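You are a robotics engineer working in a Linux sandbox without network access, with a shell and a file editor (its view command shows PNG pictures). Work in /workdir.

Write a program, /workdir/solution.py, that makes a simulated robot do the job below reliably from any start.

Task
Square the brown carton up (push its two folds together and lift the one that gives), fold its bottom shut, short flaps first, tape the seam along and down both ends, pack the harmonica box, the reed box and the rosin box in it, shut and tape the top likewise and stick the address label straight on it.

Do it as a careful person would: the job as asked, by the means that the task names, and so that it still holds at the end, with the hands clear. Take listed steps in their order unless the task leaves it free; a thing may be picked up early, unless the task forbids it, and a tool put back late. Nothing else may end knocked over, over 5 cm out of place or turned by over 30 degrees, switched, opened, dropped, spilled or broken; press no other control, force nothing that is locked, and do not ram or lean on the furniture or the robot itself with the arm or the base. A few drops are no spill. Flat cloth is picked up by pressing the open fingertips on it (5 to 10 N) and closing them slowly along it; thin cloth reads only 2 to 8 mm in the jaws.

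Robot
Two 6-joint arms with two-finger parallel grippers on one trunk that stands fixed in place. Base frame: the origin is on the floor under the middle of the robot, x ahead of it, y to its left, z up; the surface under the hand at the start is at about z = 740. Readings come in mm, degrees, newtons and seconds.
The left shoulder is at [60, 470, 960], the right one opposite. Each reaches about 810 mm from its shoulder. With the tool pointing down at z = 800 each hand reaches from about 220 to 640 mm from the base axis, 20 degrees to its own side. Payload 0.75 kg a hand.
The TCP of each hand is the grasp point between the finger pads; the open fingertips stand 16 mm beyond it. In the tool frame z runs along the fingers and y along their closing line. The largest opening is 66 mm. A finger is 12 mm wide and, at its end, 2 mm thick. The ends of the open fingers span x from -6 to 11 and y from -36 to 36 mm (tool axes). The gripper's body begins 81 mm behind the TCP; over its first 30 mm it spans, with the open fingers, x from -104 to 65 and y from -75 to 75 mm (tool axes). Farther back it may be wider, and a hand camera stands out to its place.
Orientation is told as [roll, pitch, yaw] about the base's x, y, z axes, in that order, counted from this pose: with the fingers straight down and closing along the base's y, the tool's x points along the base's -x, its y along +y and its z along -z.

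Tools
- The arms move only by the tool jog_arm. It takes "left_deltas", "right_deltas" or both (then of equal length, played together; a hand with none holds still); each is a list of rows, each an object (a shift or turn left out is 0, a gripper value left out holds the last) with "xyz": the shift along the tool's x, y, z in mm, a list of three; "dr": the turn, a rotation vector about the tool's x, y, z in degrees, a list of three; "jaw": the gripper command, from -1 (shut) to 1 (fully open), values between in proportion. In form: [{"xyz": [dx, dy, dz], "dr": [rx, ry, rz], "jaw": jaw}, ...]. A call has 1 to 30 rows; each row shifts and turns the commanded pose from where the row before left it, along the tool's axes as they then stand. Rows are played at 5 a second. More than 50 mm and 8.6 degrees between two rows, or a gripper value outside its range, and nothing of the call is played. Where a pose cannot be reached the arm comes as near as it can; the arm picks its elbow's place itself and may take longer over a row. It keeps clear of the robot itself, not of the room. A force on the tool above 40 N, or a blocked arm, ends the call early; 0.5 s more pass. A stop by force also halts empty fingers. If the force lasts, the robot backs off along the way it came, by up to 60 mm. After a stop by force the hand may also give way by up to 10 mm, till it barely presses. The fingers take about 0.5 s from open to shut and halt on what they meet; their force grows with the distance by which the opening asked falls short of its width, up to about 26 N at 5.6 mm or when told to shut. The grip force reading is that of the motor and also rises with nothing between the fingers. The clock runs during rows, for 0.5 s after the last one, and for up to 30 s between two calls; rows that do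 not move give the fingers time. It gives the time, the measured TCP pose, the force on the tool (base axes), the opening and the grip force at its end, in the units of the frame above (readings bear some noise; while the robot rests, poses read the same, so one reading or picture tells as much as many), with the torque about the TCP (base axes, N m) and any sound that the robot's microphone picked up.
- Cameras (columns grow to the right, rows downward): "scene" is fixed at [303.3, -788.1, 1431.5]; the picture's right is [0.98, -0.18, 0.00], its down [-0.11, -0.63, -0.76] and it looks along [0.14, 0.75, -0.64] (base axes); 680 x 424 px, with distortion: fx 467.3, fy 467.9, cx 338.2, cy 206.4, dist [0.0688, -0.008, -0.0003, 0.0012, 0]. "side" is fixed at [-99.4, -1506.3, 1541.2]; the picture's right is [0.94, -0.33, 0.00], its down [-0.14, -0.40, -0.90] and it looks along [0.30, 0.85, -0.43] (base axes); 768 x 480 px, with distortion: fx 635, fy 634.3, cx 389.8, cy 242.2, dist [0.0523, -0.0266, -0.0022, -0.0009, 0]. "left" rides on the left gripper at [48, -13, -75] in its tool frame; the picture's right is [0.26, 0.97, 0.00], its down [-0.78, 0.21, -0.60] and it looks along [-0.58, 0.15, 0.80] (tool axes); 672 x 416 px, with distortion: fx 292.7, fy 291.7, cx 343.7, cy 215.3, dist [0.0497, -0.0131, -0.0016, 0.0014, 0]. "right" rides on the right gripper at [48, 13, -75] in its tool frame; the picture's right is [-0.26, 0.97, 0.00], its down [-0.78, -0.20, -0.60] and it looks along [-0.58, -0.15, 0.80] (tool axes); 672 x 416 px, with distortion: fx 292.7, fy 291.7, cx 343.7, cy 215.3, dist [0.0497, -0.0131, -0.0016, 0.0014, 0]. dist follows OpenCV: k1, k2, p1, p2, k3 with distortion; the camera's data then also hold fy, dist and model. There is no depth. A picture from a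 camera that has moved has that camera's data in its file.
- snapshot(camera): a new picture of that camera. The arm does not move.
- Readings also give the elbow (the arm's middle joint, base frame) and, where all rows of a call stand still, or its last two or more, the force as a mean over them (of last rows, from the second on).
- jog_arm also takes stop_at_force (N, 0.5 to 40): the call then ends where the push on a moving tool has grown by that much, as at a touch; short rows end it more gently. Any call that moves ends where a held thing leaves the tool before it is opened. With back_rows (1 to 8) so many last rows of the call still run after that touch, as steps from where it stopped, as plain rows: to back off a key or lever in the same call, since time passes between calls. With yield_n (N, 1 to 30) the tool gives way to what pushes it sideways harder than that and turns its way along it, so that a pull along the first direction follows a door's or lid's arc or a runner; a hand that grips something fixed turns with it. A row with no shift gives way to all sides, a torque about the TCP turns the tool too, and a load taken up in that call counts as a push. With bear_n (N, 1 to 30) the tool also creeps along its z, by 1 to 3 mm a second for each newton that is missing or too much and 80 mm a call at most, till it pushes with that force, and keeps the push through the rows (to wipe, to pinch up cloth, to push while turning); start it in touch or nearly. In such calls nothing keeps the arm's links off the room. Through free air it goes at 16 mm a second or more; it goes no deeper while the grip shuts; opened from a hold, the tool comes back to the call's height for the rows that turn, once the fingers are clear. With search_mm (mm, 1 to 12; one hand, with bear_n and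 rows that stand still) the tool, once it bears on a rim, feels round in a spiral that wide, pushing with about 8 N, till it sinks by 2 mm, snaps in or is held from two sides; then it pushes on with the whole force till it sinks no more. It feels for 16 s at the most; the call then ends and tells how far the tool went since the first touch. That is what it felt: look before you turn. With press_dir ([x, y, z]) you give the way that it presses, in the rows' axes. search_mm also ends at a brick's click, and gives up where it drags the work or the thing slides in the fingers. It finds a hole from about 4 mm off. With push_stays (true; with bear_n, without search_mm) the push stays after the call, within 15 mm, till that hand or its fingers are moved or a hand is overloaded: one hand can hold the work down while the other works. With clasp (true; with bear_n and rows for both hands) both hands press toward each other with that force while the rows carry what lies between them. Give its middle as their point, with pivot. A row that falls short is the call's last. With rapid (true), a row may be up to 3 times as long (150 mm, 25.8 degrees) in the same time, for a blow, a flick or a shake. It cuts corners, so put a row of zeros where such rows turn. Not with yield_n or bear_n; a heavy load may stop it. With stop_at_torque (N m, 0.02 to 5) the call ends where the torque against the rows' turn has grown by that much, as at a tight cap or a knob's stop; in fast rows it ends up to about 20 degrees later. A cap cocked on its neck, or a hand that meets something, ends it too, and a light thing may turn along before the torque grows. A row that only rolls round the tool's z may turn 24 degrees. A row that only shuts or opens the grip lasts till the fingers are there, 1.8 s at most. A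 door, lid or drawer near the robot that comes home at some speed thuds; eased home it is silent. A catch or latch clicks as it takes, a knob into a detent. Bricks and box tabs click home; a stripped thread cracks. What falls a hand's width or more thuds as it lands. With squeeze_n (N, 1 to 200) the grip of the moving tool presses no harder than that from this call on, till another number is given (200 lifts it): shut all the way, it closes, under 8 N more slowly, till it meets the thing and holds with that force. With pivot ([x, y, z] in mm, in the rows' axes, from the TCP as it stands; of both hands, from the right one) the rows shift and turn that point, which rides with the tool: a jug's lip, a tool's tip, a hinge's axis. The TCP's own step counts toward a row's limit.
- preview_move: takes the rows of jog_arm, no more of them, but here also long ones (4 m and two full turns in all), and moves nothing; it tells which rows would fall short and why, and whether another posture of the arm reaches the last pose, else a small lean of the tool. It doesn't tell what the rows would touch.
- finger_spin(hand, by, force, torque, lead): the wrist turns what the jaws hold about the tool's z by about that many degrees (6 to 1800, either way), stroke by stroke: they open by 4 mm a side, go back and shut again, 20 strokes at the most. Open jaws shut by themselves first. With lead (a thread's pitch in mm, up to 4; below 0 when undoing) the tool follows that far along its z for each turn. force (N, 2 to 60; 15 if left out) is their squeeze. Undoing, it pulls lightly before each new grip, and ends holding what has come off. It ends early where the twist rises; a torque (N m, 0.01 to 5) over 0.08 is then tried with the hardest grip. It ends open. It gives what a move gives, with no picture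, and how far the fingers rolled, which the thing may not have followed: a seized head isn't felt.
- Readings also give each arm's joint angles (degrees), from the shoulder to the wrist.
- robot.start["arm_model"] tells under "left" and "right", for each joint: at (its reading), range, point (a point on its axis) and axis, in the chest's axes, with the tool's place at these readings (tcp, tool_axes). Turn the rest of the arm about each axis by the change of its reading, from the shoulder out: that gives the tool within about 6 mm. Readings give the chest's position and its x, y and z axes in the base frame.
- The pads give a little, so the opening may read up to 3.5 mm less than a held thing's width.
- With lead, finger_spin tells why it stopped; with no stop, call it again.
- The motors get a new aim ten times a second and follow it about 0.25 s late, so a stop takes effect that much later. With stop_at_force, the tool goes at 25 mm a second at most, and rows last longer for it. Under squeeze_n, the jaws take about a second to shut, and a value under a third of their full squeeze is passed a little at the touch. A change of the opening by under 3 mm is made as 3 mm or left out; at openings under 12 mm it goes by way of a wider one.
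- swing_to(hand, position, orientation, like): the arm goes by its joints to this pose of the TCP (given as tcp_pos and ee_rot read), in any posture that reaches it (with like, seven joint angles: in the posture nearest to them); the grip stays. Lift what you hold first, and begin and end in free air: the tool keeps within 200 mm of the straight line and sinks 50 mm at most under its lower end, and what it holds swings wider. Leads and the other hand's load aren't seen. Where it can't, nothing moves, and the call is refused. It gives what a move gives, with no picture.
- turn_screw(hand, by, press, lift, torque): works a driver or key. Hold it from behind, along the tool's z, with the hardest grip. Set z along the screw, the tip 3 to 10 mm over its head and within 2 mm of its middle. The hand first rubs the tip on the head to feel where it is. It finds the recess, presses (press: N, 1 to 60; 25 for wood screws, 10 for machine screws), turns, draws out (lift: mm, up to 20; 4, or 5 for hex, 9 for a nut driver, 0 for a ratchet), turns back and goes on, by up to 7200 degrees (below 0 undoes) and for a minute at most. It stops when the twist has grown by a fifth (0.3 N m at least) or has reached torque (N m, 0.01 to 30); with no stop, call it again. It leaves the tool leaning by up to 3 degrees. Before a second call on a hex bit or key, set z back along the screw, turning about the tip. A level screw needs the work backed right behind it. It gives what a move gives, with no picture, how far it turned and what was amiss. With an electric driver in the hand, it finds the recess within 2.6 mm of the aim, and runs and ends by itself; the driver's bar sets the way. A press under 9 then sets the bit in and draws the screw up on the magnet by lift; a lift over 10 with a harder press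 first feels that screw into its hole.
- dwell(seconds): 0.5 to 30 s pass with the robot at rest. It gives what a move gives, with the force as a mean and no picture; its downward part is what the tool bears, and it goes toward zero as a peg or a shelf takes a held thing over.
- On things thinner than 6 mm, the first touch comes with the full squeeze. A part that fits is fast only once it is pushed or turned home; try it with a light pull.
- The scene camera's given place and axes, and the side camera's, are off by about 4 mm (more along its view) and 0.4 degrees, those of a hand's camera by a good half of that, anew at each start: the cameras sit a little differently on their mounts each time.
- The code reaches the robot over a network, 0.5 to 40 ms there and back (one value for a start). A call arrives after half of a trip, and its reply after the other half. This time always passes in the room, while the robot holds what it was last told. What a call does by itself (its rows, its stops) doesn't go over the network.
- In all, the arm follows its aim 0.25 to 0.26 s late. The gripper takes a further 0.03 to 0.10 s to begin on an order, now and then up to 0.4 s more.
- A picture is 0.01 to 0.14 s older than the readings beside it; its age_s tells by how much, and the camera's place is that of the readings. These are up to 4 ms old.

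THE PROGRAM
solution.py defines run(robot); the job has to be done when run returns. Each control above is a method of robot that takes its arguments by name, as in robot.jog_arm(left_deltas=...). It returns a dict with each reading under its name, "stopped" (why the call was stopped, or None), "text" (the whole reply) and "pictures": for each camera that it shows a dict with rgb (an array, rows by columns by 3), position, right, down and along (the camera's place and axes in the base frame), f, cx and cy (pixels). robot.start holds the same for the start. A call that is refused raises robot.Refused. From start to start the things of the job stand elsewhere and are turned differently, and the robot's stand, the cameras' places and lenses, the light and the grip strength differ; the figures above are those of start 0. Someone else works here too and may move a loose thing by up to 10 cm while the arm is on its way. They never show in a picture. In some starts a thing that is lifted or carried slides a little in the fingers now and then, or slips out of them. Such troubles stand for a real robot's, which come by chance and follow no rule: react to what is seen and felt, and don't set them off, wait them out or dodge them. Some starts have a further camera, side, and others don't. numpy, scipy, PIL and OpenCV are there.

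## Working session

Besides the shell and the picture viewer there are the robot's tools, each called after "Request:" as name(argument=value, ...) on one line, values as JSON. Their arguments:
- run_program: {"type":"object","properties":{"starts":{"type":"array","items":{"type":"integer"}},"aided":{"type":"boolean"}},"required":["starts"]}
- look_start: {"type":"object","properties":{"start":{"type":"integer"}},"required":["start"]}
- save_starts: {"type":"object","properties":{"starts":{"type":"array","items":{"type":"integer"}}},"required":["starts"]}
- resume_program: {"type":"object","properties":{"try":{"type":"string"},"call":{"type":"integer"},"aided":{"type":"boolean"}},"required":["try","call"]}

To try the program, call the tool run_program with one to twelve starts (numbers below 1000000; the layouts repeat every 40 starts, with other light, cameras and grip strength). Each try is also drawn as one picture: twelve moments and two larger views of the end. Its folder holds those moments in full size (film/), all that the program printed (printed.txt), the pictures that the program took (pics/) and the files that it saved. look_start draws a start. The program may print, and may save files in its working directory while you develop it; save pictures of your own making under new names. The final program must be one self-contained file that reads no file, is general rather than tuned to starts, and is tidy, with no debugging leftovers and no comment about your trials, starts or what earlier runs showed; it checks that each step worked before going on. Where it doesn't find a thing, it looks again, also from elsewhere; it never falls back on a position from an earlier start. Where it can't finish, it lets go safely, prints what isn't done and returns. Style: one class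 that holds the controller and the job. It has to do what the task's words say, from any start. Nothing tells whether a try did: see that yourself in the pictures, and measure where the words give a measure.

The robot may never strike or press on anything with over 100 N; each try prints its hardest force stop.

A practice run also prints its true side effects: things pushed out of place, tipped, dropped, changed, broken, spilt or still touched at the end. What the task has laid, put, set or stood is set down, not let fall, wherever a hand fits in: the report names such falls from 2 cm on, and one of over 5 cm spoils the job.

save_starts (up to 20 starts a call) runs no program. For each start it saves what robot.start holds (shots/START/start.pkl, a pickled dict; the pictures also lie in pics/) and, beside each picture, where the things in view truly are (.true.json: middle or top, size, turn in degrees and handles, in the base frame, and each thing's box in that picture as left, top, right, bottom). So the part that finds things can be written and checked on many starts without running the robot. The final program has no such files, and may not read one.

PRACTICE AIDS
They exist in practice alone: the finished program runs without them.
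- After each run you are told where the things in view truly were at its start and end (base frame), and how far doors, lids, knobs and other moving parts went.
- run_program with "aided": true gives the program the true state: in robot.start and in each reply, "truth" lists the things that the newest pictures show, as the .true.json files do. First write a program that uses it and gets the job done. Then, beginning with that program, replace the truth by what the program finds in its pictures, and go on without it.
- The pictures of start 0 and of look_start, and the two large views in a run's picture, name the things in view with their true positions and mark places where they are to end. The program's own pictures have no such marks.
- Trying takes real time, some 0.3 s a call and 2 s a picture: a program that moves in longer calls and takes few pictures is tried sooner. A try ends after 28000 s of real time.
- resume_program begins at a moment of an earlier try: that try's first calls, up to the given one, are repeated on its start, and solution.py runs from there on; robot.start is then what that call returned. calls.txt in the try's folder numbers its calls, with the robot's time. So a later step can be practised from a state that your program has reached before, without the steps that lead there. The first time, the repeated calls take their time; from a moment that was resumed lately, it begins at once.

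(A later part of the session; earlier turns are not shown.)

Request:
run_program(starts=[10,12,39,23,24,27,28,30,31,32,33,35], aided=true)

```text
start 10: the program ran to its end; ended at 1810 s after 980 calls; force stops 0; side effects: none; picture: runs/078_start10/film.png
truly, at the start (base frame, mm): brown carton middle [428.0, -179.0, 742.0], turned -91.0 degrees; harmonica box middle [245.0, -42.0, 755.0], turned 81.0 degrees; brown carton inside top [384.0, -178.0, 828.0], turned -91.0 degrees; reed box middle [528.0, 204.0, 753.0], turned -65.0 degrees; rosin box middle [372.0, 95.0, 754.0], turned 122.0 degrees; address label middle [461.0, 35.0, 815.0], turned -90.0 degrees; label feeder middle [487.0, 35.0, 777.0], turned -90.0 degrees; brown carton left bottom flap middle [339.0, -141.0, 749.0], turned to 0.0 degrees (shut 90.0, open 0.0); brown carton front bottom flap middle [335.0, -177.0, 742.0], turned to 0.0 degrees (shut 90.0, open 0.0); brown carton left wall middle [429.0, -144.0, 749.0], turned to 2.0 degrees (shut 90.0, open 0.0); brown carton back bottom flap middle [330.0, -346.0, 752.0], turned to 0.0 degrees (shut 90.0, open 0.0); brown carton left top flap middle [519.0, -146.0, 749.0], turned to 0.0 degrees (shut 90.0, open 0.0); brown carton back wall middle [424.0, -349.0, 752.0], turned to 178.0 degrees (shut 90.0, open 0.0); brown carton front top flap middle [522.0, -181.0, 742.0], turned to 0.0 degrees (shut 90.0, open 0.0); brown carton right bottom flap middle [333.0, -382.0, 745.0], turned to -0.0 degrees (shut 90.0, open 0.0); brown carton right wall middle [423.0, -384.0, 745.0], turned to 2.0 degrees (shut 90.0, open 0.0)
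truly, at the end (base frame, mm): brown carton middle [439.0, -94.0, 792.0], turned -43.0 degrees; address label middle [402.0, -126.0, 845.0], turned -131.0 degrees; blue tape gun middle [395.0, -539.0, 769.0], turned 11.0 degrees; brown carton right top flap middle [439.0, -214.0, 839.0], turned to 90.0 degrees (shut 90.0, open 0.0); brown carton back top flap middle [355.0, -194.0, 843.0], turned to 90.2 degrees (shut 90.0, open 0.0); brown carton back wall middle [326.0, -226.0, 792.0], turned to 92.2 degrees (shut 90.0, open 0.0); brown carton right wall middle [472.0, -242.0, 792.0], turned to 87.8 degrees (shut 90.0, open 0.0); brown carton front top flap middle [409.0, -125.0, 843.0], turned to 90.3 degrees (shut 90.0, open 0.0); brown carton right bottom flap middle [439.0, -214.0, 745.0], turned to 89.7 degrees (shut 90.0, open 0.0); brown carton left top flap middle [325.0, -105.0, 839.0], turned to 90.2 degrees (shut 90.0, open 0.0); brown carton back bottom flap middle [355.0, -194.0, 742.0], turned to 90.0 degrees (shut 90.0, open 0.0)
truly, parts that move: brown carton left bottom flap turns from 90 (shut) to 0 (open) degrees: 0 at the start, 0 to 144.5 on the way, 89.7 at the end; brown carton front bottom flap turns from 90 (shut) to 0 (open) degrees: 0 at the start, 0 to 90.3 on the way, 90 at the end; brown carton left wall turns from 90 (shut) to 0 (open) degrees: 2 at the start, 2 to 135 on the way, 87.8 at the end; brown carton back bottom flap turns from 90 (shut) to 0 (open) degrees: 0 at the start, -1.9 to 90.3 on the way, 90 at the end; brown carton left top flap turns from 90 (shut) to 0 (open) degrees: 0 at the start, 0 to 148.4 on the way, 90.2 at the end; brown carton back wall turns from 90 (shut) to 0 (open) degrees: 178 at the start,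 45 to 178 on the way, 92.2 at the end; brown carton front top flap turns from 90 (shut) to 0 (open) degrees: 0 at the start, -1.5 to 90.3 on the way, 90.3 at the end; brown carton right bottom flap turns from 90 (shut) to 0 (open) degrees: -0 at the start, -0 to 150.4 on the way, 89.7 at the end
Couldn't take the label: a move was stopped: row 1 steps farther than a row can; nothing moved.

start 12: the program ran to its end; ended at 1550 s after 845 calls; force stops 0; side effects: none; picture: runs/078_start12/film.png
truly, at the start (base frame, mm): brown carton middle [490.0, -165.0, 742.0], turned -90.0 degrees; harmonica box middle [390.0, 198.0, 755.0], turned 37.0 degrees; brown carton inside top [445.0, -165.0, 828.0], turned -90.0 degrees; reed box middle [483.0, 76.0, 753.0], turned 9.0 degrees; rosin box middle [496.0, 236.0, 754.0], turned 71.0 degrees; address label middle [620.0, 70.0, 815.0], turned -90.0 degrees; brown carton left bottom flap middle [400.0, -130.0, 749.0], turned to 0.0 degrees (shut 90.0, open 0.0); brown carton front bottom flap middle [396.0, -165.0, 742.0], turned to 0.0 degrees (shut 90.0, open 0.0); brown carton left wall middle [490.0, -130.0, 749.0], turned to 2.0 degrees (shut 90.0, open 0.0); brown carton back bottom flap middle [396.0, -335.0, 752.0], turned to 0.0 degrees (shut 90.0, open 0.0); brown carton right bottom flap middle [400.0, -370.0, 745.0], turned to -0.0 degrees (shut 90.0, open 0.0); brown carton back wall middle [490.0, -335.0, 752.0], turned to 178.0 degrees (shut 90.0, open 0.0); brown carton left top flap middle [580.0, -130.0, 749.0], turned to 0.0 degrees (shut 90.0, open 0.0); brown carton front top flap middle [584.0, -165.0, 742.0], turned to 0.0 degrees (shut 90.0, open 0.0); label feeder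 middle [646.0, 70.0, 777.0], turned -90.0 degrees; brown carton right wall middle [490.0, -370.0, 745.0], turned to 2.0 degrees (shut 90.0, open 0.0)
truly, at the end (base frame, mm): brown carton middle [479.0, -61.0, 792.0], turned -42.0 degrees; address label middle [390.0, -151.0, 845.0], turned -132.0 degrees; blue tape gun middle [527.0, -582.0, 769.0], turned 12.0 degrees; brown carton back top flap middle [392.0, -158.0, 843.0], turned to 90.2 degrees (shut 90.0, open 0.0); brown carton right top flap middle [479.0, -179.0, 839.0], turned to 90.0 degrees (shut 90.0, open 0.0); brown carton back wall middle [363.0, -190.0, 792.0], turned to 90.8 degrees (shut 90.0, open 0.0); brown carton right wall middle [511.0, -208.0, 792.0], turned to 89.2 degrees (shut 90.0, open 0.0)
truly, parts that move: brown carton left bottom flap turns from 90 (shut) to 0 (open) degrees: 0 at the start, 0 to 152.8 on the way, 89.7 at the end; brown carton front bottom flap turns from 90 (shut) to 0 (open) degrees: 0 at the start, -0.3 to 90.3 on the way, 90 at the end; brown carton left wall turns from 90 (shut) to 0 (open) degrees: 2 at the start, 2 to 135 on the way, 89.2 at the end; brown carton back bottom flap turns from 90 (shut) to 0 (open) degrees: 0 at the start, -1.6 to 90.3 on the way, 90 at the end; brown carton right bottom flap turns from 90 (shut) to 0 (open) degrees: -0 at the start, -0 to 148.3 on the way, 89.7 at the end; brown carton back wall turns from 90 (shut) to 0 (open) degrees: 178 at the start, 45 to 178 on the way, 90.8 at the end; brown carton left top flap turns from 90 (shut) to 0 (open) degrees: 0 at the start, 0 to 151.2 on the way, 90 at the end; brown carton front top flap turns from 90 (shut) to 0 (open) degrees: 0 at the start, -1 to 90.3 on the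 way, 90.2 at the end
Couldn't turn the carton over: there is no room or reach for the next move.

start 39: the program ran to its end; ended at 2019 s after 1076 calls; force stops 0; side effects: none; picture: runs/078_start39/film.png
truly, at the start (base frame, mm): brown carton middle [455.0, -216.0, 742.0], turned -172.0 degrees; harmonica box middle [336.0, 187.0, 755.0], turned -108.0 degrees; brown carton inside top [449.0, -172.0, 828.0], turned -172.0 degrees; reed box middle [233.0, 4.0, 753.0], turned 94.0 degrees; rosin box middle [426.0, 149.0, 754.0], turned -77.0 degrees; address label middle [470.0, 20.0, 815.0], turned -90.0 degrees; brown carton back bottom flap middle [274.0, -147.0, 752.0], turned to 0.0 degrees (shut 90.0, open 0.0); brown carton back wall middle [287.0, -240.0, 752.0], turned to 178.0 degrees (shut 90.0, open 0.0); label feeder middle [496.0, 20.0, 777.0], turned -90.0 degrees; brown carton back top flap middle [300.0, -333.0, 752.0], turned to 0.0 degrees (shut 90.0, open 0.0); brown carton right top flap middle [265.0, -334.0, 745.0], turned to -0.0 degrees (shut 90.0, open 0.0); brown carton front bottom flap middle [442.0, -123.0, 742.0], turned to 0.0 degrees (shut 90.0, open 0.0); brown carton left bottom flap middle [478.0, -122.0, 749.0], turned to 0.0 degrees (shut 90.0, open 0.0); brown carton left wall middle [490.0, -211.0, 749.0], turned to 2.0 degrees (shut 90.0, open 0.0); brown carton front top flap middle [468.0, -309.0, 742.0], turned to 0.0 degrees (shut 90.0, open 0.0); brown carton left top flap middle [503.0, -300.0, 749.0], turned to 0.0 degrees (shut 90.0, open 0.0)
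truly, at the end (base frame, mm): brown carton middle [465.0, -105.0, 792.0], turned -45.0 degrees; address label middle [371.0, -195.0, 845.0], turned -134.0 degrees; blue tape gun middle [365.0, -640.0, 769.0], turned 9.0 degrees; brown carton back top flap middle [377.0, -201.0, 843.0], turned to 90.3 degrees (shut 90.0, open 0.0); brown carton right top flap middle [461.0, -224.0, 839.0], turned to 90.0 degrees (shut 90.0, open 0.0); brown carton back wall middle [346.0, -232.0, 792.0], turned to 91.7 degrees (shut 90.0, open 0.0); brown carton right wall middle [492.0, -254.0, 792.0], turned to 88.3 degrees (shut 90.0, open 0.0); brown carton front top flap middle [434.0, -136.0, 843.0], turned to 90.2 degrees (shut 90.0, open 0.0)
truly, parts that move: brown carton back bottom flap turns from 90 (shut) to 0 (open) degrees: 0 at the start, -2.5 to 90.4 on the way, 90 at the end; brown carton back wall turns from 90 (shut) to 0 (open) degrees: 178 at the start, 45 to 178 on the way, 91.7 at the end; brown carton back top flap turns from 90 (shut) to 0 (open) degrees: 0 at the start, -0.2 to 90.3 on the way, 90.3 at the end; brown carton right top flap turns from 90 (shut) to 0 (open) degrees: -0 at the start, -0 to 147.6 on the way, 90 at the end; brown carton front bottom flap turns from 90 (shut) to 0 (open) degrees: 0 at the start, -0.8 to 90.3 on the way, 90 at the end; brown carton left bottom flap turns from 90 (shut) to 0 (open) degrees: 0 at the start, 0 to 145.6 on the way, 89.7 at the end; brown carton left wall turns from 90 (shut) to 0 (open) degrees: 2 at the start, 2 to 135 on the way, 88.3 at the end; brown carton front top flap turns from 90 (shut) to 0 (open) degrees: 0 at the start, -1.6 to 90.3 on the way, 90.2 at the end

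start 23: the program ran to its end; ended at 1616 s after 869 calls; force stops 0; side effects: none; picture: runs/078_start23/film.png
truly, at the start (base frame, mm): brown carton middle [405.0, -160.0, 742.0], turned -97.0 degrees; harmonica box middle [375.0, 202.0, 755.0], turned 177.0 degrees; brown carton inside top [361.0, -155.0, 828.0], turned -97.0 degrees; reed box middle [357.0, 57.0, 753.0], turned -93.0 degrees; rosin box middle [447.0, 56.0, 754.0], turned 113.0 degrees; address label middle [531.0, 84.0, 815.0], turned -87.0 degrees; brown carton left bottom flap middle [320.0, -115.0, 749.0], turned to 0.0 degrees (shut 90.0, open 0.0); brown carton front bottom flap middle [312.0, -149.0, 742.0], turned to 0.0 degrees (shut 90.0, open 0.0); brown carton left wall middle [409.0, -126.0, 749.0], turned to 2.0 degrees (shut 90.0, open 0.0); label feeder middle [557.0, 86.0, 777.0], turned -87.0 degrees; brown carton back bottom flap middle [292.0, -318.0, 752.0], turned to 0.0 degrees (shut 90.0, open 0.0); brown carton back wall middle [385.0, -329.0, 752.0], turned to 178.0 degrees (shut 90.0, open 0.0); brown carton left top flap middle [499.0, -136.0, 749.0], turned to 0.0 degrees (shut 90.0, open 0.0); brown carton front top flap middle [498.0, -172.0, 742.0], turned to 0.0 degrees (shut 90.0, open 0.0); brown carton right bottom flap middle [291.0, -353.0, 745.0], turned to -0.0 degrees (shut 90.0, open 0.0); brown carton right wall middle [380.0, -364.0, 745.0], turned to 2.0 degrees (shut 90.0, open 0.0)
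truly, at the end (base frame, mm): brown carton middle [441.0, -81.0, 792.0], turned -44.0 degrees; address label middle [407.0, -113.0, 845.0], turned -135.0 degrees; brown carton right top flap middle [437.0, -200.0, 839.0], turned to 90.5 degrees (shut 90.0, open 0.0); blue tape gun middle [521.0, -558.0, 769.0], turned -13.0 degrees; brown carton back top flap middle [353.0, -177.0, 843.0], turned to 90.2 degrees (shut 90.0, open 0.0); brown carton back wall middle [323.0, -208.0, 792.0], turned to 91.8 degrees (shut 90.0, open 0.0); brown carton right wall middle [468.0, -230.0, 792.0], turned to 88.2 degrees (shut 90.0, open 0.0); brown carton front top flap middle [410.0, -111.0, 843.0], turned to 90.3 degrees (shut 90.0, open 0.0)
truly, parts that move: brown carton left bottom flap turns from 90 (shut) to 0 (open) degrees: 0 at the start, 0 to 148.9 on the way, 89.7 at the end; brown carton front bottom flap turns from 90 (shut) to 0 (open) degrees: 0 at the start, -0.1 to 90.3 on the way, 90 at the end; brown carton left wall turns from 90 (shut) to 0 (open) degrees: 2 at the start, 2 to 135 on the way, 88.2 at the end; brown carton back bottom flap turns from 90 (shut) to 0 (open) degrees: 0 at the start, -1.4 to 90.3 on the way, 90 at the end; brown carton back wall turns from 90 (shut) to 0 (open) degrees: 178 at the start, 45 to 178 on the way, 91.8 at the end; brown carton left top flap turns from 90 (shut) to 0 (open) degrees: 0 at the start, 0 to 151.2 on the way, 92.1 at the end; brown carton front top flap turns from 90 (shut) to 0 (open) degrees: 0 at the start, -1.3 to 90.4 on the way, 90.3 at the end; brown carton right bottom flap turns from 90 (shut) to 0 (open) degrees: -0 at the start, -0 to 148.8 on the way, 89.7 at the end

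start 24: the program ran to its end; ended at 1446 s after 756 calls; force stops 0; side effects: post label is still touched; picture: runs/078_start24/film.png
truly, at the start (base frame, mm): brown carton middle [343.0, -105.0, 742.0], turned -89.0 degrees; harmonica box middle [328.0, 81.0, 755.0], turned -24.0 degrees; brown carton inside top [299.0, -106.0, 828.0], turned -89.0 degrees; reed box middle [283.0, 217.0, 753.0], turned 43.0 degrees; rosin box middle [432.0, 255.0, 754.0], turned -70.0 degrees; address label middle [580.0, 108.0, 815.0], turned -102.0 degrees; brown carton left bottom flap middle [253.0, -71.0, 749.0], turned to 0.0 degrees (shut 90.0, open 0.0); brown carton left wall middle [343.0, -70.0, 749.0], turned to 2.0 degrees (shut 90.0, open 0.0); brown carton front bottom flap middle [249.0, -106.0, 742.0], turned to 0.0 degrees (shut 90.0, open 0.0); brown carton left top flap middle [433.0, -68.0, 749.0], turned to 0.0 degrees (shut 90.0, open 0.0); brown carton front top flap middle [437.0, -103.0, 742.0], turned to 0.0 degrees (shut 90.0, open 0.0); brown carton back bottom flap middle [252.0, -276.0, 752.0], turned to 0.0 degrees (shut 90.0, open 0.0); brown carton back wall middle [346.0, -275.0, 752.0], turned to 178.0 degrees (shut 90.0, open 0.0); brown carton right bottom flap middle [257.0, -311.0, 745.0], turned to -0.0 degrees (shut 90.0, open 0.0); brown carton right wall middle [347.0, -310.0, 745.0], turned to 2.0 degrees (shut 90.0, open 0.0); brown carton back top flap middle [440.0, -273.0, 752.0], turned to 0.0 degrees (shut 90.0, open 0.0)
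truly, at the end (base frame, mm): brown carton middle [386.0, -77.0, 792.0], turned -30.0 degrees; address label middle [345.0, 499.0, 1035.0], turned -94.0 degrees; brown carton back top flap middle [327.0, -193.0, 843.0], turned to 90.2 degrees (shut 90.0, open 0.0); blue tape gun middle [500.0, -550.0, 769.0], turned 8.0 degrees; brown carton right top flap middle [413.0, -194.0, 839.0], turned to 90.3 degrees (shut 90.0, open 0.0); brown carton back wall middle [305.0, -230.0, 792.0], turned to 92.2 degrees (shut 90.0, open 0.0); brown carton right wall middle [451.0, -214.0, 792.0], turned to 87.8 degrees (shut 90.0, open 0.0); brown carton front top flap middle [364.0, -114.0, 843.0], turned to 90.3 degrees (shut 90.0, open 0.0); brown carton left top flap middle [278.0, -113.0, 838.0], turned to 91.9 degrees (shut 90.0, open 0.0); brown carton back bottom flap middle [327.0, -193.0, 742.0], turned to 90.0 degrees (shut 90.0, open 0.0)
truly, parts that move: brown carton left bottom flap turns from 90 (shut) to 0 (open) degrees: 0 at the start, 0 to 148.7 on the way, 89.7 at the end; brown carton left wall turns from 90 (shut) to 0 (open) degrees: 2 at the start, 2 to 135 on the way, 87.8 at the end; brown carton front bottom flap turns from 90 (shut) to 0 (open) degrees: 0 at the start, 0 to 90.3 on the way, 90 at the end; brown carton left top flap turns from 90 (shut) to 0 (open) degrees: 0 at the start, 0 to 151.1 on the way, 91.9 at the end; brown carton front top flap turns from 90 (shut) to 0 (open) degrees: 0 at the start, -1.5 to 90.3 on the way, 90.3 at the end; brown carton back bottom flap turns from 90 (shut) to 0 (open) degrees: 0 at the start, -1.3 to 90.3 on the way, 90 at the end; brown carton back wall turns from 90 (shut) to 0 (open) degrees: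 178 at the start, 45 to 178 on the way, 92.2 at the end; brown carton right bottom flap turns from 90 (shut) to 0 (open) degrees: -0 at the start, -0 to 149.7 on the way, 89.7 at the end
Couldn't lay the label on: the carton has moved.
Couldn't lay the label on: there is no room or reach for the next move.
Couldn't lay the label on: there is no room or reach for the next move.
Couldn't lay the label on: there is no room or reach for the next move.
Giving up, as it didn't manage to lay the label on. Not done: lay the label on, press the label down.

start 27: the program ran to its end; ended at 1590 s after 836 calls; force stops 0; side effects: none; picture: runs/078_start27/film.png
truly, at the start (base frame, mm): brown carton middle [390.0, -165.0, 742.0], turned -90.0 degrees; harmonica box middle [265.0, 127.0, 755.0], turned -162.0 degrees; brown carton inside top [345.0, -165.0, 828.0], turned -90.0 degrees; reed box middle [372.0, 116.0, 753.0], turned -93.0 degrees; rosin box middle [395.0, 225.0, 754.0], turned -97.0 degrees; address label middle [520.0, 70.0, 815.0], turned -90.0 degrees; brown carton back wall middle [390.0, -335.0, 752.0], turned to 178.0 degrees (shut 90.0, open 0.0); brown carton back top flap middle [484.0, -335.0, 752.0], turned to 0.0 degrees (shut 90.0, open 0.0); brown carton right wall middle [390.0, -370.0, 745.0], turned to 2.0 degrees (shut 90.0, open 0.0); brown carton right top flap middle [480.0, -370.0, 745.0], turned to -0.0 degrees (shut 90.0, open 0.0); brown carton back bottom flap middle [296.0, -335.0, 752.0], turned to 0.0 degrees (shut 90.0, open 0.0); brown carton front top flap middle [484.0, -165.0, 742.0], turned to 0.0 degrees (shut 90.0, open 0.0); brown carton left wall middle [390.0, -130.0, 749.0], turned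 to 2.0 degrees (shut 90.0, open 0.0); brown carton left top flap middle [480.0, -130.0, 749.0], turned to 0.0 degrees (shut 90.0, open 0.0); brown carton right bottom flap middle [300.0, -370.0, 745.0], turned to -0.0 degrees (shut 90.0, open 0.0); label feeder middle [546.0, 70.0, 777.0], turned -90.0 degrees
truly, at the end (base frame, mm): brown carton middle [442.0, -79.0, 792.0], turned -42.0 degrees; address label middle [409.0, -106.0, 845.0], turned -131.0 degrees; blue tape gun middle [420.0, -596.0, 769.0], turned 10.0 degrees; brown carton right top flap middle [442.0, -198.0, 839.0], turned to 90.7 degrees (shut 90.0, open 0.0); brown carton back top flap middle [355.0, -177.0, 843.0], turned to 90.2 degrees (shut 90.0, open 0.0); brown carton back wall middle [326.0, -209.0, 792.0], turned to 90.8 degrees (shut 90.0, open 0.0); brown carton right wall middle [474.0, -227.0, 792.0], turned to 89.2 degrees (shut 90.0, open 0.0)
truly, parts that move: brown carton back wall turns from 90 (shut) to 0 (open) degrees: 178 at the start, 45 to 178 on the way, 90.8 at the end; brown carton back top flap turns from 90 (shut) to 0 (open) degrees: 0 at the start, 0 to 90.3 on the way, 90.2 at the end; brown carton right wall turns from 90 (shut) to 0 (open) degrees: 2 at the start, 2 to 135 on the way, 89.2 at the end; brown carton right top flap turns from 90 (shut) to 0 (open) degrees: -0 at the start, -0.1 to 146.4 on the way, 90.7 at the end; brown carton back bottom flap turns from 90 (shut) to 0 (open) degrees: 0 at the start, -1.2 to 90.3 on the way, 90 at the end; brown carton front top flap turns from 90 (shut) to 0 (open) degrees: 0 at the start, -0.8 to 90.3 on the way, 90.3 at the end; brown carton left wall turns from 90 (shut) to 0 (open) degrees: 2 at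 the start, 2 to 135 on the way, 89.2 at the end; brown carton left top flap turns from 90 (shut) to 0 (open) degrees: 0 at the start, 0 to 151.2 on the way, 92 at the end

start 28: the program ran to its end; ended at 1594 s after 857 calls; force stops 0; side effects: none; picture: runs/078_start28/film.png
truly, at the start (base frame, mm): brown carton middle [340.0, -165.0, 742.0], turned -90.0 degrees; harmonica box middle [230.0, 163.0, 755.0], turned -92.0 degrees; brown carton inside top [295.0, -165.0, 828.0], turned -90.0 degrees; reed box middle [284.0, 16.0, 753.0], turned 131.0 degrees; rosin box middle [346.0, 199.0, 754.0], turned 74.0 degrees; address label middle [470.0, 70.0, 815.0], turned -90.0 degrees; brown carton back wall middle [340.0, -335.0, 752.0], turned to 178.0 degrees (shut 90.0, open 0.0); brown carton back top flap middle [434.0, -335.0, 752.0], turned to 0.0 degrees (shut 90.0, open 0.0); brown carton right wall middle [340.0, -370.0, 745.0], turned to 2.0 degrees (shut 90.0, open 0.0); brown carton right top flap middle [430.0, -370.0, 745.0], turned to -0.0 degrees (shut 90.0, open 0.0); brown carton back bottom flap middle [246.0, -335.0, 752.0], turned to 0.0 degrees (shut 90.0, open 0.0); brown carton front top flap middle [434.0, -165.0, 742.0], turned to 0.0 degrees (shut 90.0, open 0.0); label feeder middle [496.0, 70.0, 777.0], turned -90.0 degrees; brown carton left wall middle [340.0, -130.0, 749.0], turned to 2.0 degrees (shut 90.0, open 0.0); brown carton left top flap middle [430.0, -130.0, 749.0], turned to 0.0 degrees (shut 90.0, open 0.0); brown carton right bottom flap middle [250.0, -370.0, 745.0], turned to -0.0 degrees (shut 90.0, open 0.0)
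truly, at the end (base frame, mm): brown carton middle [436.0, -76.0, 792.0], turned -42.0 degrees; address label middle [404.0, -107.0, 845.0], turned -132.0 degrees; blue tape gun middle [361.0, -580.0, 769.0], turned 11.0 degrees; brown carton right top flap middle [437.0, -195.0, 839.0], turned to 90.1 degrees (shut 90.0, open 0.0); brown carton back top flap middle [351.0, -175.0, 843.0], turned to 90.2 degrees (shut 90.0, open 0.0); brown carton back wall middle [322.0, -207.0, 792.0], turned to 91.3 degrees (shut 90.0, open 0.0); brown carton right wall middle [470.0, -223.0, 792.0], turned to 88.7 degrees (shut 90.0, open 0.0)
truly, parts that move: brown carton back wall turns from 90 (shut) to 0 (open) degrees: 178 at the start, 45 to 178 on the way, 91.3 at the end; brown carton back top flap turns from 90 (shut) to 0 (open) degrees: 0 at the start, 0 to 90.3 on the way, 90.2 at the end; brown carton right wall turns from 90 (shut) to 0 (open) degrees: 2 at the start, 2 to 135 on the way, 88.7 at the end; brown carton right top flap turns from 90 (shut) to 0 (open) degrees: -0 at the start, -0 to 148.6 on the way, 90.1 at the end; brown carton back bottom flap turns from 90 (shut) to 0 (open) degrees: 0 at the start, -1.7 to 90.3 on the way, 90 at the end; brown carton front top flap turns from 90 (shut) to 0 (open) degrees: 0 at the start, -1.5 to 90.3 on the way, 90.3 at the end; brown carton left wall turns from 90 (shut) to 0 (open) degrees: 2 at the start, 2 to 135 on the way, 88.7 at the end; brown carton left top flap turns from 90 (shut) to 0 (open) degrees: 0 at the start, 0 to 149.5 on the way, 90.4 at the end

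start 30: the program ran to its end; ended at 1405 s after 691 calls; force stops 0; side effects: none; picture: runs/078_start30/film.png
truly, at the start (base frame, mm): brown carton middle [439.0, -229.0, 742.0], turned -89.0 degrees; harmonica box middle [275.0, 165.0, 755.0], turned 72.0 degrees; brown carton inside top [394.0, -230.0, 828.0], turned -89.0 degrees; reed box middle [409.0, -23.0, 753.0], turned -126.0 degrees; rosin box middle [236.0, 23.0, 754.0], turned -133.0 degrees; address label middle [520.0, 27.0, 815.0], turned -80.0 degrees; brown carton front bottom flap middle [345.0, -230.0, 742.0], turned to 0.0 degrees (shut 90.0, open 0.0); brown carton left bottom flap middle [348.0, -195.0, 749.0], turned to 0.0 degrees (shut 90.0, open 0.0); brown carton back bottom flap middle [347.0, -400.0, 752.0], turned to 0.0 degrees (shut 90.0, open 0.0); brown carton left wall middle [438.0, -194.0, 749.0], turned to 2.0 degrees (shut 90.0, open 0.0); brown carton back wall middle [441.0, -399.0, 752.0], turned to 178.0 degrees (shut 90.0, open 0.0); brown carton right bottom flap middle [351.0, -435.0, 745.0], turned to -0.0 degrees (shut 90.0, open 0.0); brown carton right wall middle [441.0, -434.0, 745.0], turned to 2.0 degrees (shut 90.0, open 0.0); brown carton front top flap middle [532.0, -228.0, 742.0], turned to 0.0 degrees (shut 90.0, open 0.0); brown carton left top flap middle [528.0, -193.0, 749.0], turned to 0.0 degrees (shut 90.0, open 0.0); brown carton back top flap middle [535.0, -398.0, 752.0], turned to 0.0 degrees (shut 90.0, open 0.0)
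truly, at the end (base frame, mm): brown carton middle [325.0, -205.0, 876.0], turned -45.0 degrees; harmonica box middle [417.0, 306.0, 755.0], turned 0.0 degrees; brown carton inside top [386.0, -144.0, 921.0], turned -45.0 degrees; reed box middle [295.0, 306.0, 753.0], turned 180.0 degrees; rosin box middle [523.0, 276.0, 754.0], turned 0.0 degrees; address label middle [520.0, 27.0, 815.0], turned -80.0 degrees; brown carton right bottom flap middle [443.0, -200.0, 923.0], turned to 90.0 degrees (shut 90.0, open 0.0); brown carton front bottom flap middle [355.0, -175.0, 927.0], turned to 90.2 degrees (shut 90.0, open 0.0); brown carton right wall middle [473.0, -231.0, 876.0], turned to 89.1 degrees (shut 90.0, open 0.0); brown carton back bottom flap middle [419.0, -115.0, 927.0], turned to 90.3 degrees (shut 90.0, open 0.0); brown carton front top flap middle [326.0, -204.0, 783.0], turned to 1.9 degrees (shut 90.0, open 0.0); brown carton right top flap middle [473.0, -231.0, 787.0], turned to -0.0 degrees (shut 90.0, open 0.0); brown carton left bottom flap middle [331.0, -89.0, 923.0], turned to 90.0 degrees (shut 90.0, open 0.0)
truly, parts that move: brown carton front bottom flap turns from 90 (shut) to 0 (open) degrees: 0 at the start, 0 to 90.3 on the way, 90.2 at the end; brown carton left bottom flap turns from 90 (shut) to 0 (open) degrees: 0 at the start, 0 to 150 on the way, 90 at the end; brown carton back bottom flap turns from 90 (shut) to 0 (open) degrees: 0 at the start, -2.3 to 90.3 on the way, 90.3 at the end; brown carton left wall turns from 90 (shut) to 0 (open) degrees: 2 at the start, 2 to 135 on the way, 89.1 at the end; brown carton back wall turns from 90 (shut) to 0 (open) degrees: 178 at the start, 45 to 178 on the way, 90.9 at the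 end; brown carton right bottom flap turns from 90 (shut) to 0 (open) degrees: -0 at the start, -0 to 147.9 on the way, 90 at the end; brown carton right wall turns from 90 (shut) to 0 (open) degrees: 2 at the start, 2 to 135 on the way, 89.1 at the end; brown carton front top flap turns from 90 (shut) to 0 (open) degrees: 0 at the start, -1.1 to 2.8 on the way, 1.9 at the end
Couldn't tape the bottom: a move was stopped: stopped in row 29 (right hand): the held thing left the tool; the commanded pose is now the measured one.
Couldn't recover: the gun isn't found.
Couldn't recover: the gun isn't found.
Couldn't recover: the gun isn't found.
Couldn't recover: the gun isn't found.
Couldn't recover: the gun isn't found.
Couldn't recover: the gun isn't found.
Couldn't recover: the gun isn't found.
Couldn't recover: the gun isn't found.
Couldn't recover: the gun isn't found.
Couldn't recover: the gun isn't found.
Couldn't recover: the gun isn't found.
Couldn't recover: the gun isn't found.
Giving up, as it didn't manage to recover. Not done: tape the bottom, turn the carton over, pack the reed box, pack the harmonica box, pack the rosin box, fold the short top flaps, tape the top, lay the label on, press the label down.

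start 31: the program ran to its end; ended at 1541 s after 800 calls; force stops 0; side effects: none; picture: runs/078_start31/film.png
truly, at the start (base frame, mm): brown carton middle [346.0, -191.0, 742.0], turned -95.0 degrees; harmonica box middle [250.0, 79.0, 755.0], turned 13.0 degrees; brown carton inside top [301.0, -187.0, 828.0], turned -95.0 degrees; reed box middle [331.0, 168.0, 753.0], turned -177.0 degrees; rosin box middle [364.0, 44.0, 754.0], turned -78.0 degrees; address label middle [480.0, 115.0, 815.0], turned -80.0 degrees; brown carton back wall middle [329.0, -360.0, 752.0], turned to 178.0 degrees (shut 90.0, open 0.0); brown carton front top flap middle [439.0, -200.0, 742.0], turned to 0.0 degrees (shut 90.0, open 0.0); brown carton back top flap middle [423.0, -369.0, 752.0], turned to 0.0 degrees (shut 90.0, open 0.0); brown carton left wall middle [349.0, -156.0, 749.0], turned to 2.0 degrees (shut 90.0, open 0.0); brown carton left top flap middle [438.0, -164.0, 749.0], turned to 0.0 degrees (shut 90.0, open 0.0); brown carton right wall middle [326.0, -395.0, 745.0], turned to 2.0 degrees (shut 90.0, open 0.0); brown carton right top flap middle [416.0, -403.0, 745.0], turned to -0.0 degrees (shut 90.0, open 0.0); brown carton front bottom flap middle [252.0, -182.0, 742.0], turned to 0.0 degrees (shut 90.0, open 0.0); brown carton back bottom flap middle [236.0, -351.0, 752.0], turned to 0.0 degrees (shut 90.0, open 0.0); brown carton left bottom flap middle [259.0, -147.0, 749.0], turned to 0.0 degrees (shut 90.0, open 0.0)
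truly, at the end (base frame, mm): brown carton middle [442.0, -76.0, 792.0], turned -43.0 degrees; address label middle [408.0, -109.0, 845.0], turned -134.0 degrees; blue tape gun middle [462.0, -609.0, 769.0], turned -2.0 degrees; brown carton right top flap middle [440.0, -194.0, 838.0], turned to 91.6 degrees (shut 90.0, open 0.0); brown carton back top flap middle [353.0, -172.0, 843.0], turned to 90.3 degrees (shut 90.0, open 0.0); brown carton back wall middle [323.0, -203.0, 792.0], turned to 90.0 degrees (shut 90.0, open 0.0); brown carton right wall middle [471.0, -223.0, 792.0], turned to 90.0 degrees (shut 90.0, open 0.0); brown carton front top flap middle [412.0, -108.0, 843.0], turned to 90.4 degrees (shut 90.0, open 0.0)
truly, parts that move: brown carton back wall turns from 90 (shut) to 0 (open) degrees: 178 at the start, 45 to 178 on the way, 90 at the end; brown carton front top flap turns from 90 (shut) to 0 (open) degrees: 0 at the start, -1.2 to 90.4 on the way, 90.4 at the end; brown carton back top flap turns from 90 (shut) to 0 (open) degrees: 0 at the start, 0 to 90.4 on the way, 90.3 at the end; brown carton left wall turns from 90 (shut) to 0 (open) degrees: 2 at the start, 2 to 135 on the way, 90 at the end; brown carton left top flap turns from 90 (shut) to 0 (open) degrees: 0 at the start, 0 to 150.4 on the way, 91.6 at the end; brown carton right wall turns from 90 (shut) to 0 (open) degrees: 2 at the start, 2 to 135 on the way, 90 at the end; brown carton right top flap turns from 90 (shut) to 0 (open) degrees: -0 at the start, -0 to 152.2 on the way, 91.6 at the end; brown carton front bottom flap turns from 90 (shut) to 0 (open) degrees: 0 at the start, -0.5 to 90.3 on the way, 90 at the end

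start 32: the program ran to its end; ended at 1606 s after 865 calls; force stops 0; side effects: none; picture: runs/078_start32/film.png
truly, at the start (base frame, mm): brown carton middle [477.0, -244.0, 742.0], turned -108.0 degrees; harmonica box middle [325.0, 91.0, 755.0], turned 95.0 degrees; brown carton inside top [434.0, -231.0, 828.0], turned -108.0 degrees; reed box middle [462.0, 22.0, 753.0], turned -113.0 degrees; rosin box middle [428.0, 129.0, 754.0], turned -124.0 degrees; address label middle [599.0, 49.0, 815.0], turned -86.0 degrees; brown carton left bottom flap middle [402.0, -183.0, 749.0], turned to 0.0 degrees (shut 90.0, open 0.0); brown carton front bottom flap middle [387.0, -216.0, 742.0], turned to 0.0 degrees (shut 90.0, open 0.0); brown carton left wall middle [487.0, -211.0, 749.0], turned to 2.0 degrees (shut 90.0, open 0.0); brown carton back bottom flap middle [336.0, -378.0, 752.0], turned to 0.0 degrees (shut 90.0, open 0.0); label feeder middle [625.0, 51.0, 777.0], turned -86.0 degrees; brown carton back wall middle [425.0, -406.0, 752.0], turned to 178.0 degrees (shut 90.0, open 0.0); brown carton right bottom flap middle [329.0, -412.0, 745.0], turned to -0.0 degrees (shut 90.0, open 0.0); brown carton left top flap middle [573.0, -238.0, 749.0], turned to 0.0 degrees (shut 90.0, open 0.0); brown carton front top flap middle [566.0, -272.0, 742.0], turned to 0.0 degrees (shut 90.0, open 0.0); brown carton right wall middle [415.0, -440.0, 745.0], turned to 2.0 degrees (shut 90.0, open 0.0)
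truly, at the end (base frame, mm): brown carton middle [440.0, -78.0, 792.0], turned -44.0 degrees; address label middle [407.0, -112.0, 845.0], turned -133.0 degrees; brown carton right top flap middle [438.0, -197.0, 837.0], turned to 92.4 degrees (shut 90.0, open 0.0); brown carton back top flap middle [353.0, -175.0, 843.0], turned to 90.3 degrees (shut 90.0, open 0.0); blue tape gun middle [485.0, -639.0, 769.0], turned 11.0 degrees; brown carton back wall middle [324.0, -206.0, 792.0], turned to 91.5 degrees (shut 90.0, open 0.0); brown carton right wall middle [470.0, -226.0, 792.0], turned to 88.5 degrees (shut 90.0, open 0.0); brown carton front top flap middle [411.0, -109.0, 843.0], turned to 90.3 degrees (shut 90.0, open 0.0)
truly, parts that move: brown carton left bottom flap turns from 90 (shut) to 0 (open) degrees: 0 at the start, 0 to 146.5 on the way, 89.7 at the end; brown carton front bottom flap turns from 90 (shut) to 0 (open) degrees: 0 at the start, 0 to 90.3 on the way, 90 at the end; brown carton left wall turns from 90 (shut) to 0 (open) degrees: 2 at the start, 2 to 135 on the way, 88.5 at the end; brown carton back bottom flap turns from 90 (shut) to 0 (open) degrees: 0 at the start, -2 to 90.3 on the way, 90 at the end; brown carton back wall turns from 90 (shut) to 0 (open) degrees: 178 at the start, 45 to 178 on the way, 91.5 at the end; brown carton right bottom flap turns from 90 (shut) to 0 (open) degrees: -0 at the start, -0 to 150.2 on the way, 89.7 at the end; brown carton left top flap turns from 90 (shut) to 0 (open) degrees: 0 at the start, 0 to 148.4 on the way, 90 at the end; brown carton front top flap turns from 90 (shut) to 0 (open) degrees: 0 at the start, -1.7 to 90.3 on the way, 90.3 at the end
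Couldn't put the harmonica box aside: the harmonica box has moved.

start 33: the program ran to its end; ended at 1522 s after 805 calls; force stops 0; side effects: none; picture: runs/078_start33/film.png
truly, at the start (base frame, mm): brown carton middle [440.0, -115.0, 742.0], turned -90.0 degrees; harmonica box middle [312.0, 242.0, 755.0], turned -15.0 degrees; brown carton inside top [395.0, -115.0, 828.0], turned -90.0 degrees; reed box middle [456.0, 59.0, 753.0], turned 158.0 degrees; rosin box middle [463.0, 234.0, 754.0], turned 4.0 degrees; address label middle [570.0, 120.0, 815.0], turned -90.0 degrees; brown carton back bottom flap middle [346.0, -285.0, 752.0], turned to 0.0 degrees (shut 90.0, open 0.0); brown carton front bottom flap middle [346.0, -115.0, 742.0], turned to 0.0 degrees (shut 90.0, open 0.0); brown carton back wall middle [440.0, -285.0, 752.0], turned to 178.0 degrees (shut 90.0, open 0.0); brown carton left bottom flap middle [350.0, -80.0, 749.0], turned to 0.0 degrees (shut 90.0, open 0.0); brown carton right bottom flap middle [350.0, -320.0, 745.0], turned to -0.0 degrees (shut 90.0, open 0.0); brown carton left wall middle [440.0, -80.0, 749.0], turned to 2.0 degrees (shut 90.0, open 0.0); brown carton right wall middle [440.0, -320.0, 745.0], turned to 2.0 degrees (shut 90.0, open 0.0); brown carton back top flap middle [534.0, -285.0, 752.0], turned to 0.0 degrees (shut 90.0, open 0.0); brown carton front top flap middle [534.0, -115.0, 742.0], turned to 0.0 degrees (shut 90.0, open 0.0); brown carton left top flap middle [530.0, -80.0, 749.0], turned to 0.0 degrees (shut 90.0, open 0.0)
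truly, at the end (base frame, mm): brown carton middle [442.0, -79.0, 792.0], turned -43.0 degrees; address label middle [406.0, -112.0, 845.0], turned -132.0 degrees; blue tape gun middle [467.0, -538.0, 769.0], turned 11.0 degrees; brown carton right top flap middle [441.0, -196.0, 837.0], turned to 92.3 degrees (shut 90.0, open 0.0); brown carton back top flap middle [353.0, -174.0, 843.0], turned to 90.2 degrees (shut 90.0, open 0.0); brown carton back wall middle [324.0, -206.0, 792.0], turned to 89.7 degrees (shut 90.0, open 0.0); brown carton right wall middle [473.0, -225.0, 792.0], turned to 90.3 degrees (shut 90.0, open 0.0); brown carton front top flap middle [413.0, -111.0, 843.0], turned to 90.3 degrees (shut 90.0, open 0.0)
truly, parts that move: brown carton back bottom flap turns from 90 (shut) to 0 (open) degrees: 0 at the start, -1.5 to 90.3 on the way, 90 at the end; brown carton front bottom flap turns from 90 (shut) to 0 (open) degrees: 0 at the start, 0 to 90.3 on the way, 90 at the end; brown carton back wall turns from 90 (shut) to 0 (open) degrees: 178 at the start, 45 to 178 on the way, 89.7 at the end; brown carton left bottom flap turns from 90 (shut) to 0 (open) degrees: 0 at the start, 0 to 147.2 on the way, 89.7 at the end; brown carton right bottom flap turns from 90 (shut) to 0 (open) degrees: -0 at the start, -0 to 148.3 on the way, 89.7 at the end; brown carton left wall turns from 90 (shut) to 0 (open) degrees: 2 at the start, 2 to 135 on the way, 90.3 at the end; brown carton right wall turns from 90 (shut) to 0 (open) degrees: 2 at the start, 2 to 135 on the way, 90.3 at the end; brown carton back top flap turns from 90 (shut) to 0 (open) degrees: 0 at the start, -0.5 to 90.3 on the way, 90.2 at the end

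start 35: the program ran to its end; ended at 1816 s after 969 calls; force stops 0; side effects: none; picture: runs/078_start35/film.png
truly, at the start (base frame, mm): brown carton middle [390.0, -215.0, 742.0], turned -90.0 degrees; harmonica box middle [269.0, -7.0, 755.0], turned -111.0 degrees; brown carton inside top [345.0, -215.0, 828.0], turned -90.0 degrees; reed box middle [368.0, -44.0, 753.0], turned 9.0 degrees; rosin box middle [311.0, 176.0, 754.0], turned -73.0 degrees; address label middle [520.0, 20.0, 815.0], turned -90.0 degrees; brown carton left bottom flap middle [300.0, -180.0, 749.0], turned to 0.0 degrees (shut 90.0, open 0.0); brown carton left wall middle [390.0, -180.0, 749.0], turned to 2.0 degrees (shut 90.0, open 0.0); brown carton front bottom flap middle [296.0, -215.0, 742.0], turned to 0.0 degrees (shut 90.0, open 0.0); brown carton left top flap middle [480.0, -180.0, 749.0], turned to 0.0 degrees (shut 90.0, open 0.0); label feeder middle [546.0, 20.0, 777.0], turned -90.0 degrees; brown carton front top flap middle [484.0, -215.0, 742.0], turned to 0.0 degrees (shut 90.0, open 0.0); brown carton back wall middle [390.0, -385.0, 752.0], turned to 178.0 degrees (shut 90.0, open 0.0); brown carton back bottom flap middle [296.0, -385.0, 752.0], turned to 0.0 degrees (shut 90.0, open 0.0); brown carton right bottom flap middle [300.0, -420.0, 745.0], turned to -0.0 degrees (shut 90.0, open 0.0); brown carton right wall middle [390.0, -420.0, 745.0], turned to 2.0 degrees (shut 90.0, open 0.0)
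truly, at the end (base frame, mm): brown carton middle [443.0, -78.0, 792.0], turned -43.0 degrees; address label middle [520.0, 20.0, 815.0], turned -90.0 degrees; blue tape gun middle [426.0, -639.0, 769.0], turned 17.0 degrees; brown carton right top flap middle [442.0, -196.0, 839.0], turned to 90.0 degrees (shut 90.0, open 0.0); brown carton back top flap middle [357.0, -175.0, 843.0], turned to 90.3 degrees (shut 90.0, open 0.0); brown carton back wall middle [327.0, -207.0, 792.0], turned to 91.1 degrees (shut 90.0, open 0.0); brown carton right wall middle [474.0, -225.0, 792.0], turned to 88.9 degrees (shut 90.0, open 0.0); brown carton front top flap middle [414.0, -109.0, 843.0], turned to 90.3 degrees (shut 90.0, open 0.0)
truly, parts that move: brown carton left bottom flap turns from 90 (shut) to 0 (open) degrees: 0 at the start, 0 to 148.8 on the way, 89.7 at the end; brown carton left wall turns from 90 (shut) to 0 (open) degrees: 2 at the start, 2 to 135 on the way, 88.9 at the end; brown carton front bottom flap turns from 90 (shut) to 0 (open) degrees: 0 at the start, 0 to 90.3 on the way, 90 at the end; brown carton left top flap turns from 90 (shut) to 0 (open) degrees: 0 at the start, 0 to 150.2 on the way, 90 at the end; brown carton front top flap turns from 90 (shut) to 0 (open) degrees: 0 at the start, -1.5 to 90.3 on the way, 90.3 at the end; brown carton back wall turns from 90 (shut) to 0 (open) degrees: 178 at the start, 45 to 178 on the way, 91.1 at the end; brown carton back bottom flap turns from 90 (shut) to 0 (open) degrees: 0 at the start, -1.3 to 90.3 on the way, 90 at the end; brown carton right bottom flap turns from 90 (shut) to 0 (open) degrees: -0 at the start, -0 to 148.3 on the way, 89.7 at the end
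Couldn't tape the top: the tape is missing at the left end.
Couldn't tape the top: the tape is missing at the left end.
Couldn't tape the top: the strip isn't whole.
Couldn't tape the top: a move was stopped: stopped in row 7 (right hand): the held thing left the tool; the commanded pose is now the measured one.
Giving up, as it didn't manage to tape the top. Not done: tape the top, lay the label on, press the label down.
```

```bash
cd /workdir; work/sec 078 24 "label" 230 | head -36; echo; echo ------; work/sec 078 10 "take the label" 200 | head -14
```

```text
== s21 #678 t=1337 22:54 take the label
 case54/4 label (580,108,-12) err [ 2.4 -0.4 0.3] a0.95 tilt 0 
 case55/3 label (580,108,-12) err [-0.4 -0.4 0.3] a0.93 tilt 0 
at label #695 L p[523 121 821] e[-2 -1 1] F[-5 5 2] g22 R p[ 347 -470 1095] e[-2 -1 0] F[3 1 1] g65.8 | [436, -77, 792] -44 90 bbf=90 btf=90 ftf=90 ltf=91 lw=87 rtf=90 rw=87
peeled #699 L p[501 128 918] e[ 1 2 -4] F[ 4 -5 -5] g0.3 R p[ 347 -470 1095] e[-2 -1 -1] F[2 1 1] g65.8 | [436, -77, 792] -44 90 bbf=90 btf=90 ftf=90 ltf=91 lw=87 rtf=90 rw=87 ('addre', [546, 117, 883], -101, 39)
== s22 #699 t=1371 22:54 lay the label on
 swing refused it found no way there; nothing moved
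 case56 in_hand label shift [-0.4 -0.2 0.9] turn [ 0.6 0.6 -0. ] fit [ 401.8 -106.6 934.2] tilt 42.3 pitch 42.3 truth {'centre': [398, -107, 933], 'yaw': -133, 'tilt': 43}
 pinch [-45.6 0.1 0.1 -90. ]
 case57/2 carton uprigh (343,-152,-30) [90.2 90.3 90.3 91.9] err [ 6.1 -0.9 0.9] [-0. -0. -0. -2.] a0.87 tilt 90 
 TROUBLE the carton has moved
== s24 #723 t=1406 22:55 lay the label on
 WHY left (1,) ['q4 91..110 q5 -46..-40 q6 1..30 q3>81 q2<42 shelf -2 first 80']
 WHY left (-1,) ['jump', 'q4 104..118 q5 -53..-46 q6 -8..16 q3>57 q2<53 shelf -3 first 80']
 TROUBLE there is no room or reach for the next move
== s26 #732 t=1415 22:55 lay the label on
 WHY left (1,) ['q4 91..110 q5 -46..-39 q6 1..30 q3>81 q2<42 shelf -1 first 80']
 WHY left (-1,) ['jump', 'q4 104..118 q5 -53..-46 q6 -8..16 q3>57 q2<53 shelf -3 first 80']
 TROUBLE there is no room or reach for the next move
== s28 #741 t=1424 22:55 lay the label on
 WHY left (1,) ['q4 91..110 q5 -46..-39 q6 1..30 q3>81 q2<42 shelf -1 first 80']
 WHY left (-1,) ['jump', 'q4 104..118 q5 -53..-46 q6 -8..16 q3>57 q2<53 shelf -3 first 80']
 TROUBLE there is no room or reach for the next move

------

== s24 #827 t=1599 22:59 take the label
 WHY right (51.48845037350991, 35, 470, 45) ['q4 21..21 q5 90..90 q6 16..16 q3>71 q2<6 shelf 82 first 82', 'q4 -158..-158 q5 -90..-90 q6 -163..-163 q3>71 q2<6 shelf 82 first 82']
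 WHY right (51.48845037350991, 35, 470, -45) ['q4 -20..-20 q5 90..90 q6 -46..-46 q3>71 q2<6 shelf 82 first 82', 'q4 159..159 q5 -90..-90 q6 133..133 q3>71 q2<6 shelf 82 first 82']
 WHY right (51.48845037350991, 35, 470, 90) ['q4 37..37 q5 70..70 q6 43..43 q3>92 q2<-4 shelf 82 first 82', 'q4 -142..-142 q5 -70..-70 q6 -136..-136 q3>92 q2<-4 shelf 82 first 82']
 TROUBLE a move was stopped: row 1 steps farther than a row can; nothing moved
== s26 #839 t=1616 22:59 take the label
 case71/4 label (461,35,0) err [-0.6 -1.1 -0.4] a0.95 tilt 0 
 case72/2 carton uprigh (381,-137,-43) [90.2 90.1 90.3 90.2] err [ 0.6 -1.8 0.7] [-0. -0. -0. -0.] a0.78 tilt 90 
dragged #856 L p[ 343 470 1095] e[-2 0 0] F[2 1 0] g65.8 R p[ 380 -162 862] e[-3 10 9] F[-2 3 4] g0 | [438, -92, 792] -43 90 bbf=90 btf=90 ftf=90 ltf=90 lw=87 rbf=89 rtf=90 rw=87
 case73/4 carton uprigh (379,-155,-43) [90.2 90. 90.3 90.2] err [ 1.9 -5.2 0.7] [-0. 0. -0. -0.] a0.72 tilt 90 
 case74/3 label (461,35,-0) err [-0.6 -1. -0.5] a0.89 tilt 0 
at label #876 L p[401 35 825] e[0 1 4] F[-3 7 3] g22.1 R p[ 347 -469 1096] e[-1 1 0] F[4 2 2] g65.8 | [438, -92, 792] -43 90 bbf=90 btf=90 ftf=90 ltf=90 lw=87 rbf=89 rtf=90 rw=87
peeled #880 L p[377 34 921] e[ 0 1 -3] F[ 3 -4 -3] g0 R p[ 347 -469 1096] e[-1 1 0] F[2 1 1] g65.8 | [438, -92, 792] -43 90 bbf=90 btf=90 ftf=90 lbf=89 ltf=90 lw=87 rbf=89 rtf=90 rw=87 ('addre', [423,
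```

```bash
cd /workdir; sed -n 700,716p runs/078_start24/calls.txt | cut -c1-120; awk '/^== /{on=($0~"s22")} on' runs/078_start24/log.txt | grep chosen; echo; sed -n 826,833p runs/078_start10/calls.txt; awk '/^== /{on=($0~"s24")} on' runs/078_start10/log.txt | cut -c1-150; grep -c "swing refused" runs/07[48]_*/log.txt | grep -v ":0"; grep -n "def legs" -A32 work/src/10_geom.py
```

```text
700 1371.9 s jog_arm
701 1378.2 s jog_arm
702 1381.3 s jog_arm
703 1385.1 s jog_arm
704 1389.5 s jog_arm
705 1389.5 s snapshot
706 1389.6 s snapshot
707 1389.7 s snapshot
708 1389.8 s snapshot
709 1389.9 s snapshot
710 1390.0 s snapshot
711 1390.1 s snapshot
712 1392.6 s jog_arm
713 1394.7 s jog_arm
714 1396.7 s jog_arm
715 1398.5 s jog_arm
716 1399.7 s swing_to
   chosen ('left', (1,)) score 14
   chosen ('right', (91.9243169810164, 48, 300, 0)) score 31

826 1599.2 s jog_arm
827 1599.2 s snapshot
828 1601.4 s jog_arm
829 1601.5 s snapshot
830 1603.8 s jog_arm
831 1606.1 s jog_arm
832 1609.7 s jog_arm
833 1609.8 s snapshot
== s24 #827 t=1599 22:59 take the label
   chosen ('left', (-47.41406609588256, 35, 470, 0)) score 34
   chosen ('right', (36.48845037350991, 35, 470, 90)) score 32
   WHY right (51.48845037350991, 35, 470, 45) ['q4 21..21 q5 90..90 q6 16..16 q3>71 q2<6 shelf 82 first 82', 'q4 -158..-158 q5 -90..-90 q6 -163..-163 
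   WHY right (51.48845037350991, 35, 470, -45) ['q4 -20..-20 q5 90..90 q6 -46..-46 q3>71 q2<6 shelf 82 first 82', 'q4 159..159 q5 -90..-90 q6 133..133
   WHY right (51.48845037350991, 35, 470, 90) ['q4 37..37 q5 70..70 q6 43..43 q3>92 q2<-4 shelf 82 first 82', 'q4 -142..-142 q5 -70..-70 q6 -136..-136
   TROUBLE a move was stopped: row 1 steps farther than a row can; nothing moved
runs/078_start24/log.txt:1
144:def legs(a, b):
145-    """The way between two sets of joint angles, split so that the forearm doesn't roll while the wrist is straight."""
146-    if a[4] * b[4] >= 0:
147-        return [(a, b)]
148-    straight = a + (b - a) * a[4] / (a[4] - b[4])
149-    first, last = (straight + (end - straight) * min(1, 12 / abs(end[4])) * (1, 1, 1, 0, 1, 1) for end in (a, b))
150-    return [(a, first), (first, last), (last, b)]
151-
152-
153-def strides(hand, a, b):
154-    """Joint angles from a to b in steps that fit a row."""
155-    tcps = np.array([forward(hand, q)[0] for q in np.linspace(a, b, 5)])
156-    d = np.abs(b - a)
157-    n = math.ceil(max(4 * np.linalg.norm(np.diff(tcps, axis=0), axis=1).max() / 35,
158-                      (d[0] + abs((b - a)[1:3].sum()) + d[3:].sum()) / 8, d.max() / 7, 1))
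159-    return list(np.linspace(a, b, n + 1)[1:])
160-
161-
162-def sag(hand, q):
163-    """How far the arm's own weight bends each of its soft joints."""
164-    (tcp, axes), elbow, wrist, joints = linkage(hand, q)
165-    mass = tcp - axes @ vec(30, 0, 100)
166-    arms = [(elbow + wrist + mass) / 3 - SHOULDER[hand], (wrist + mass) / 2 - elbow] + [mass - wrist] * 3
167-    levers = [(j[1] * a[0] - j[0] * a[1]) / 1000 for j, a in zip(joints[1:], arms)]
168-    return vec(0, *levers) * (0, 3.0, 2.1, 4.5, 2.2, 2.5)
169-
170-
171-def distance(a, b):
172-    """The least distance between two sets of balls (x, y, z, radius)."""
173-    return (np.linalg.norm(a[:, None, :3] - b[:, :3], axis=2) - a[:, 3:] - b[:, 3]).min()
174-
175-
176-def part(ways, first, last=None):
```

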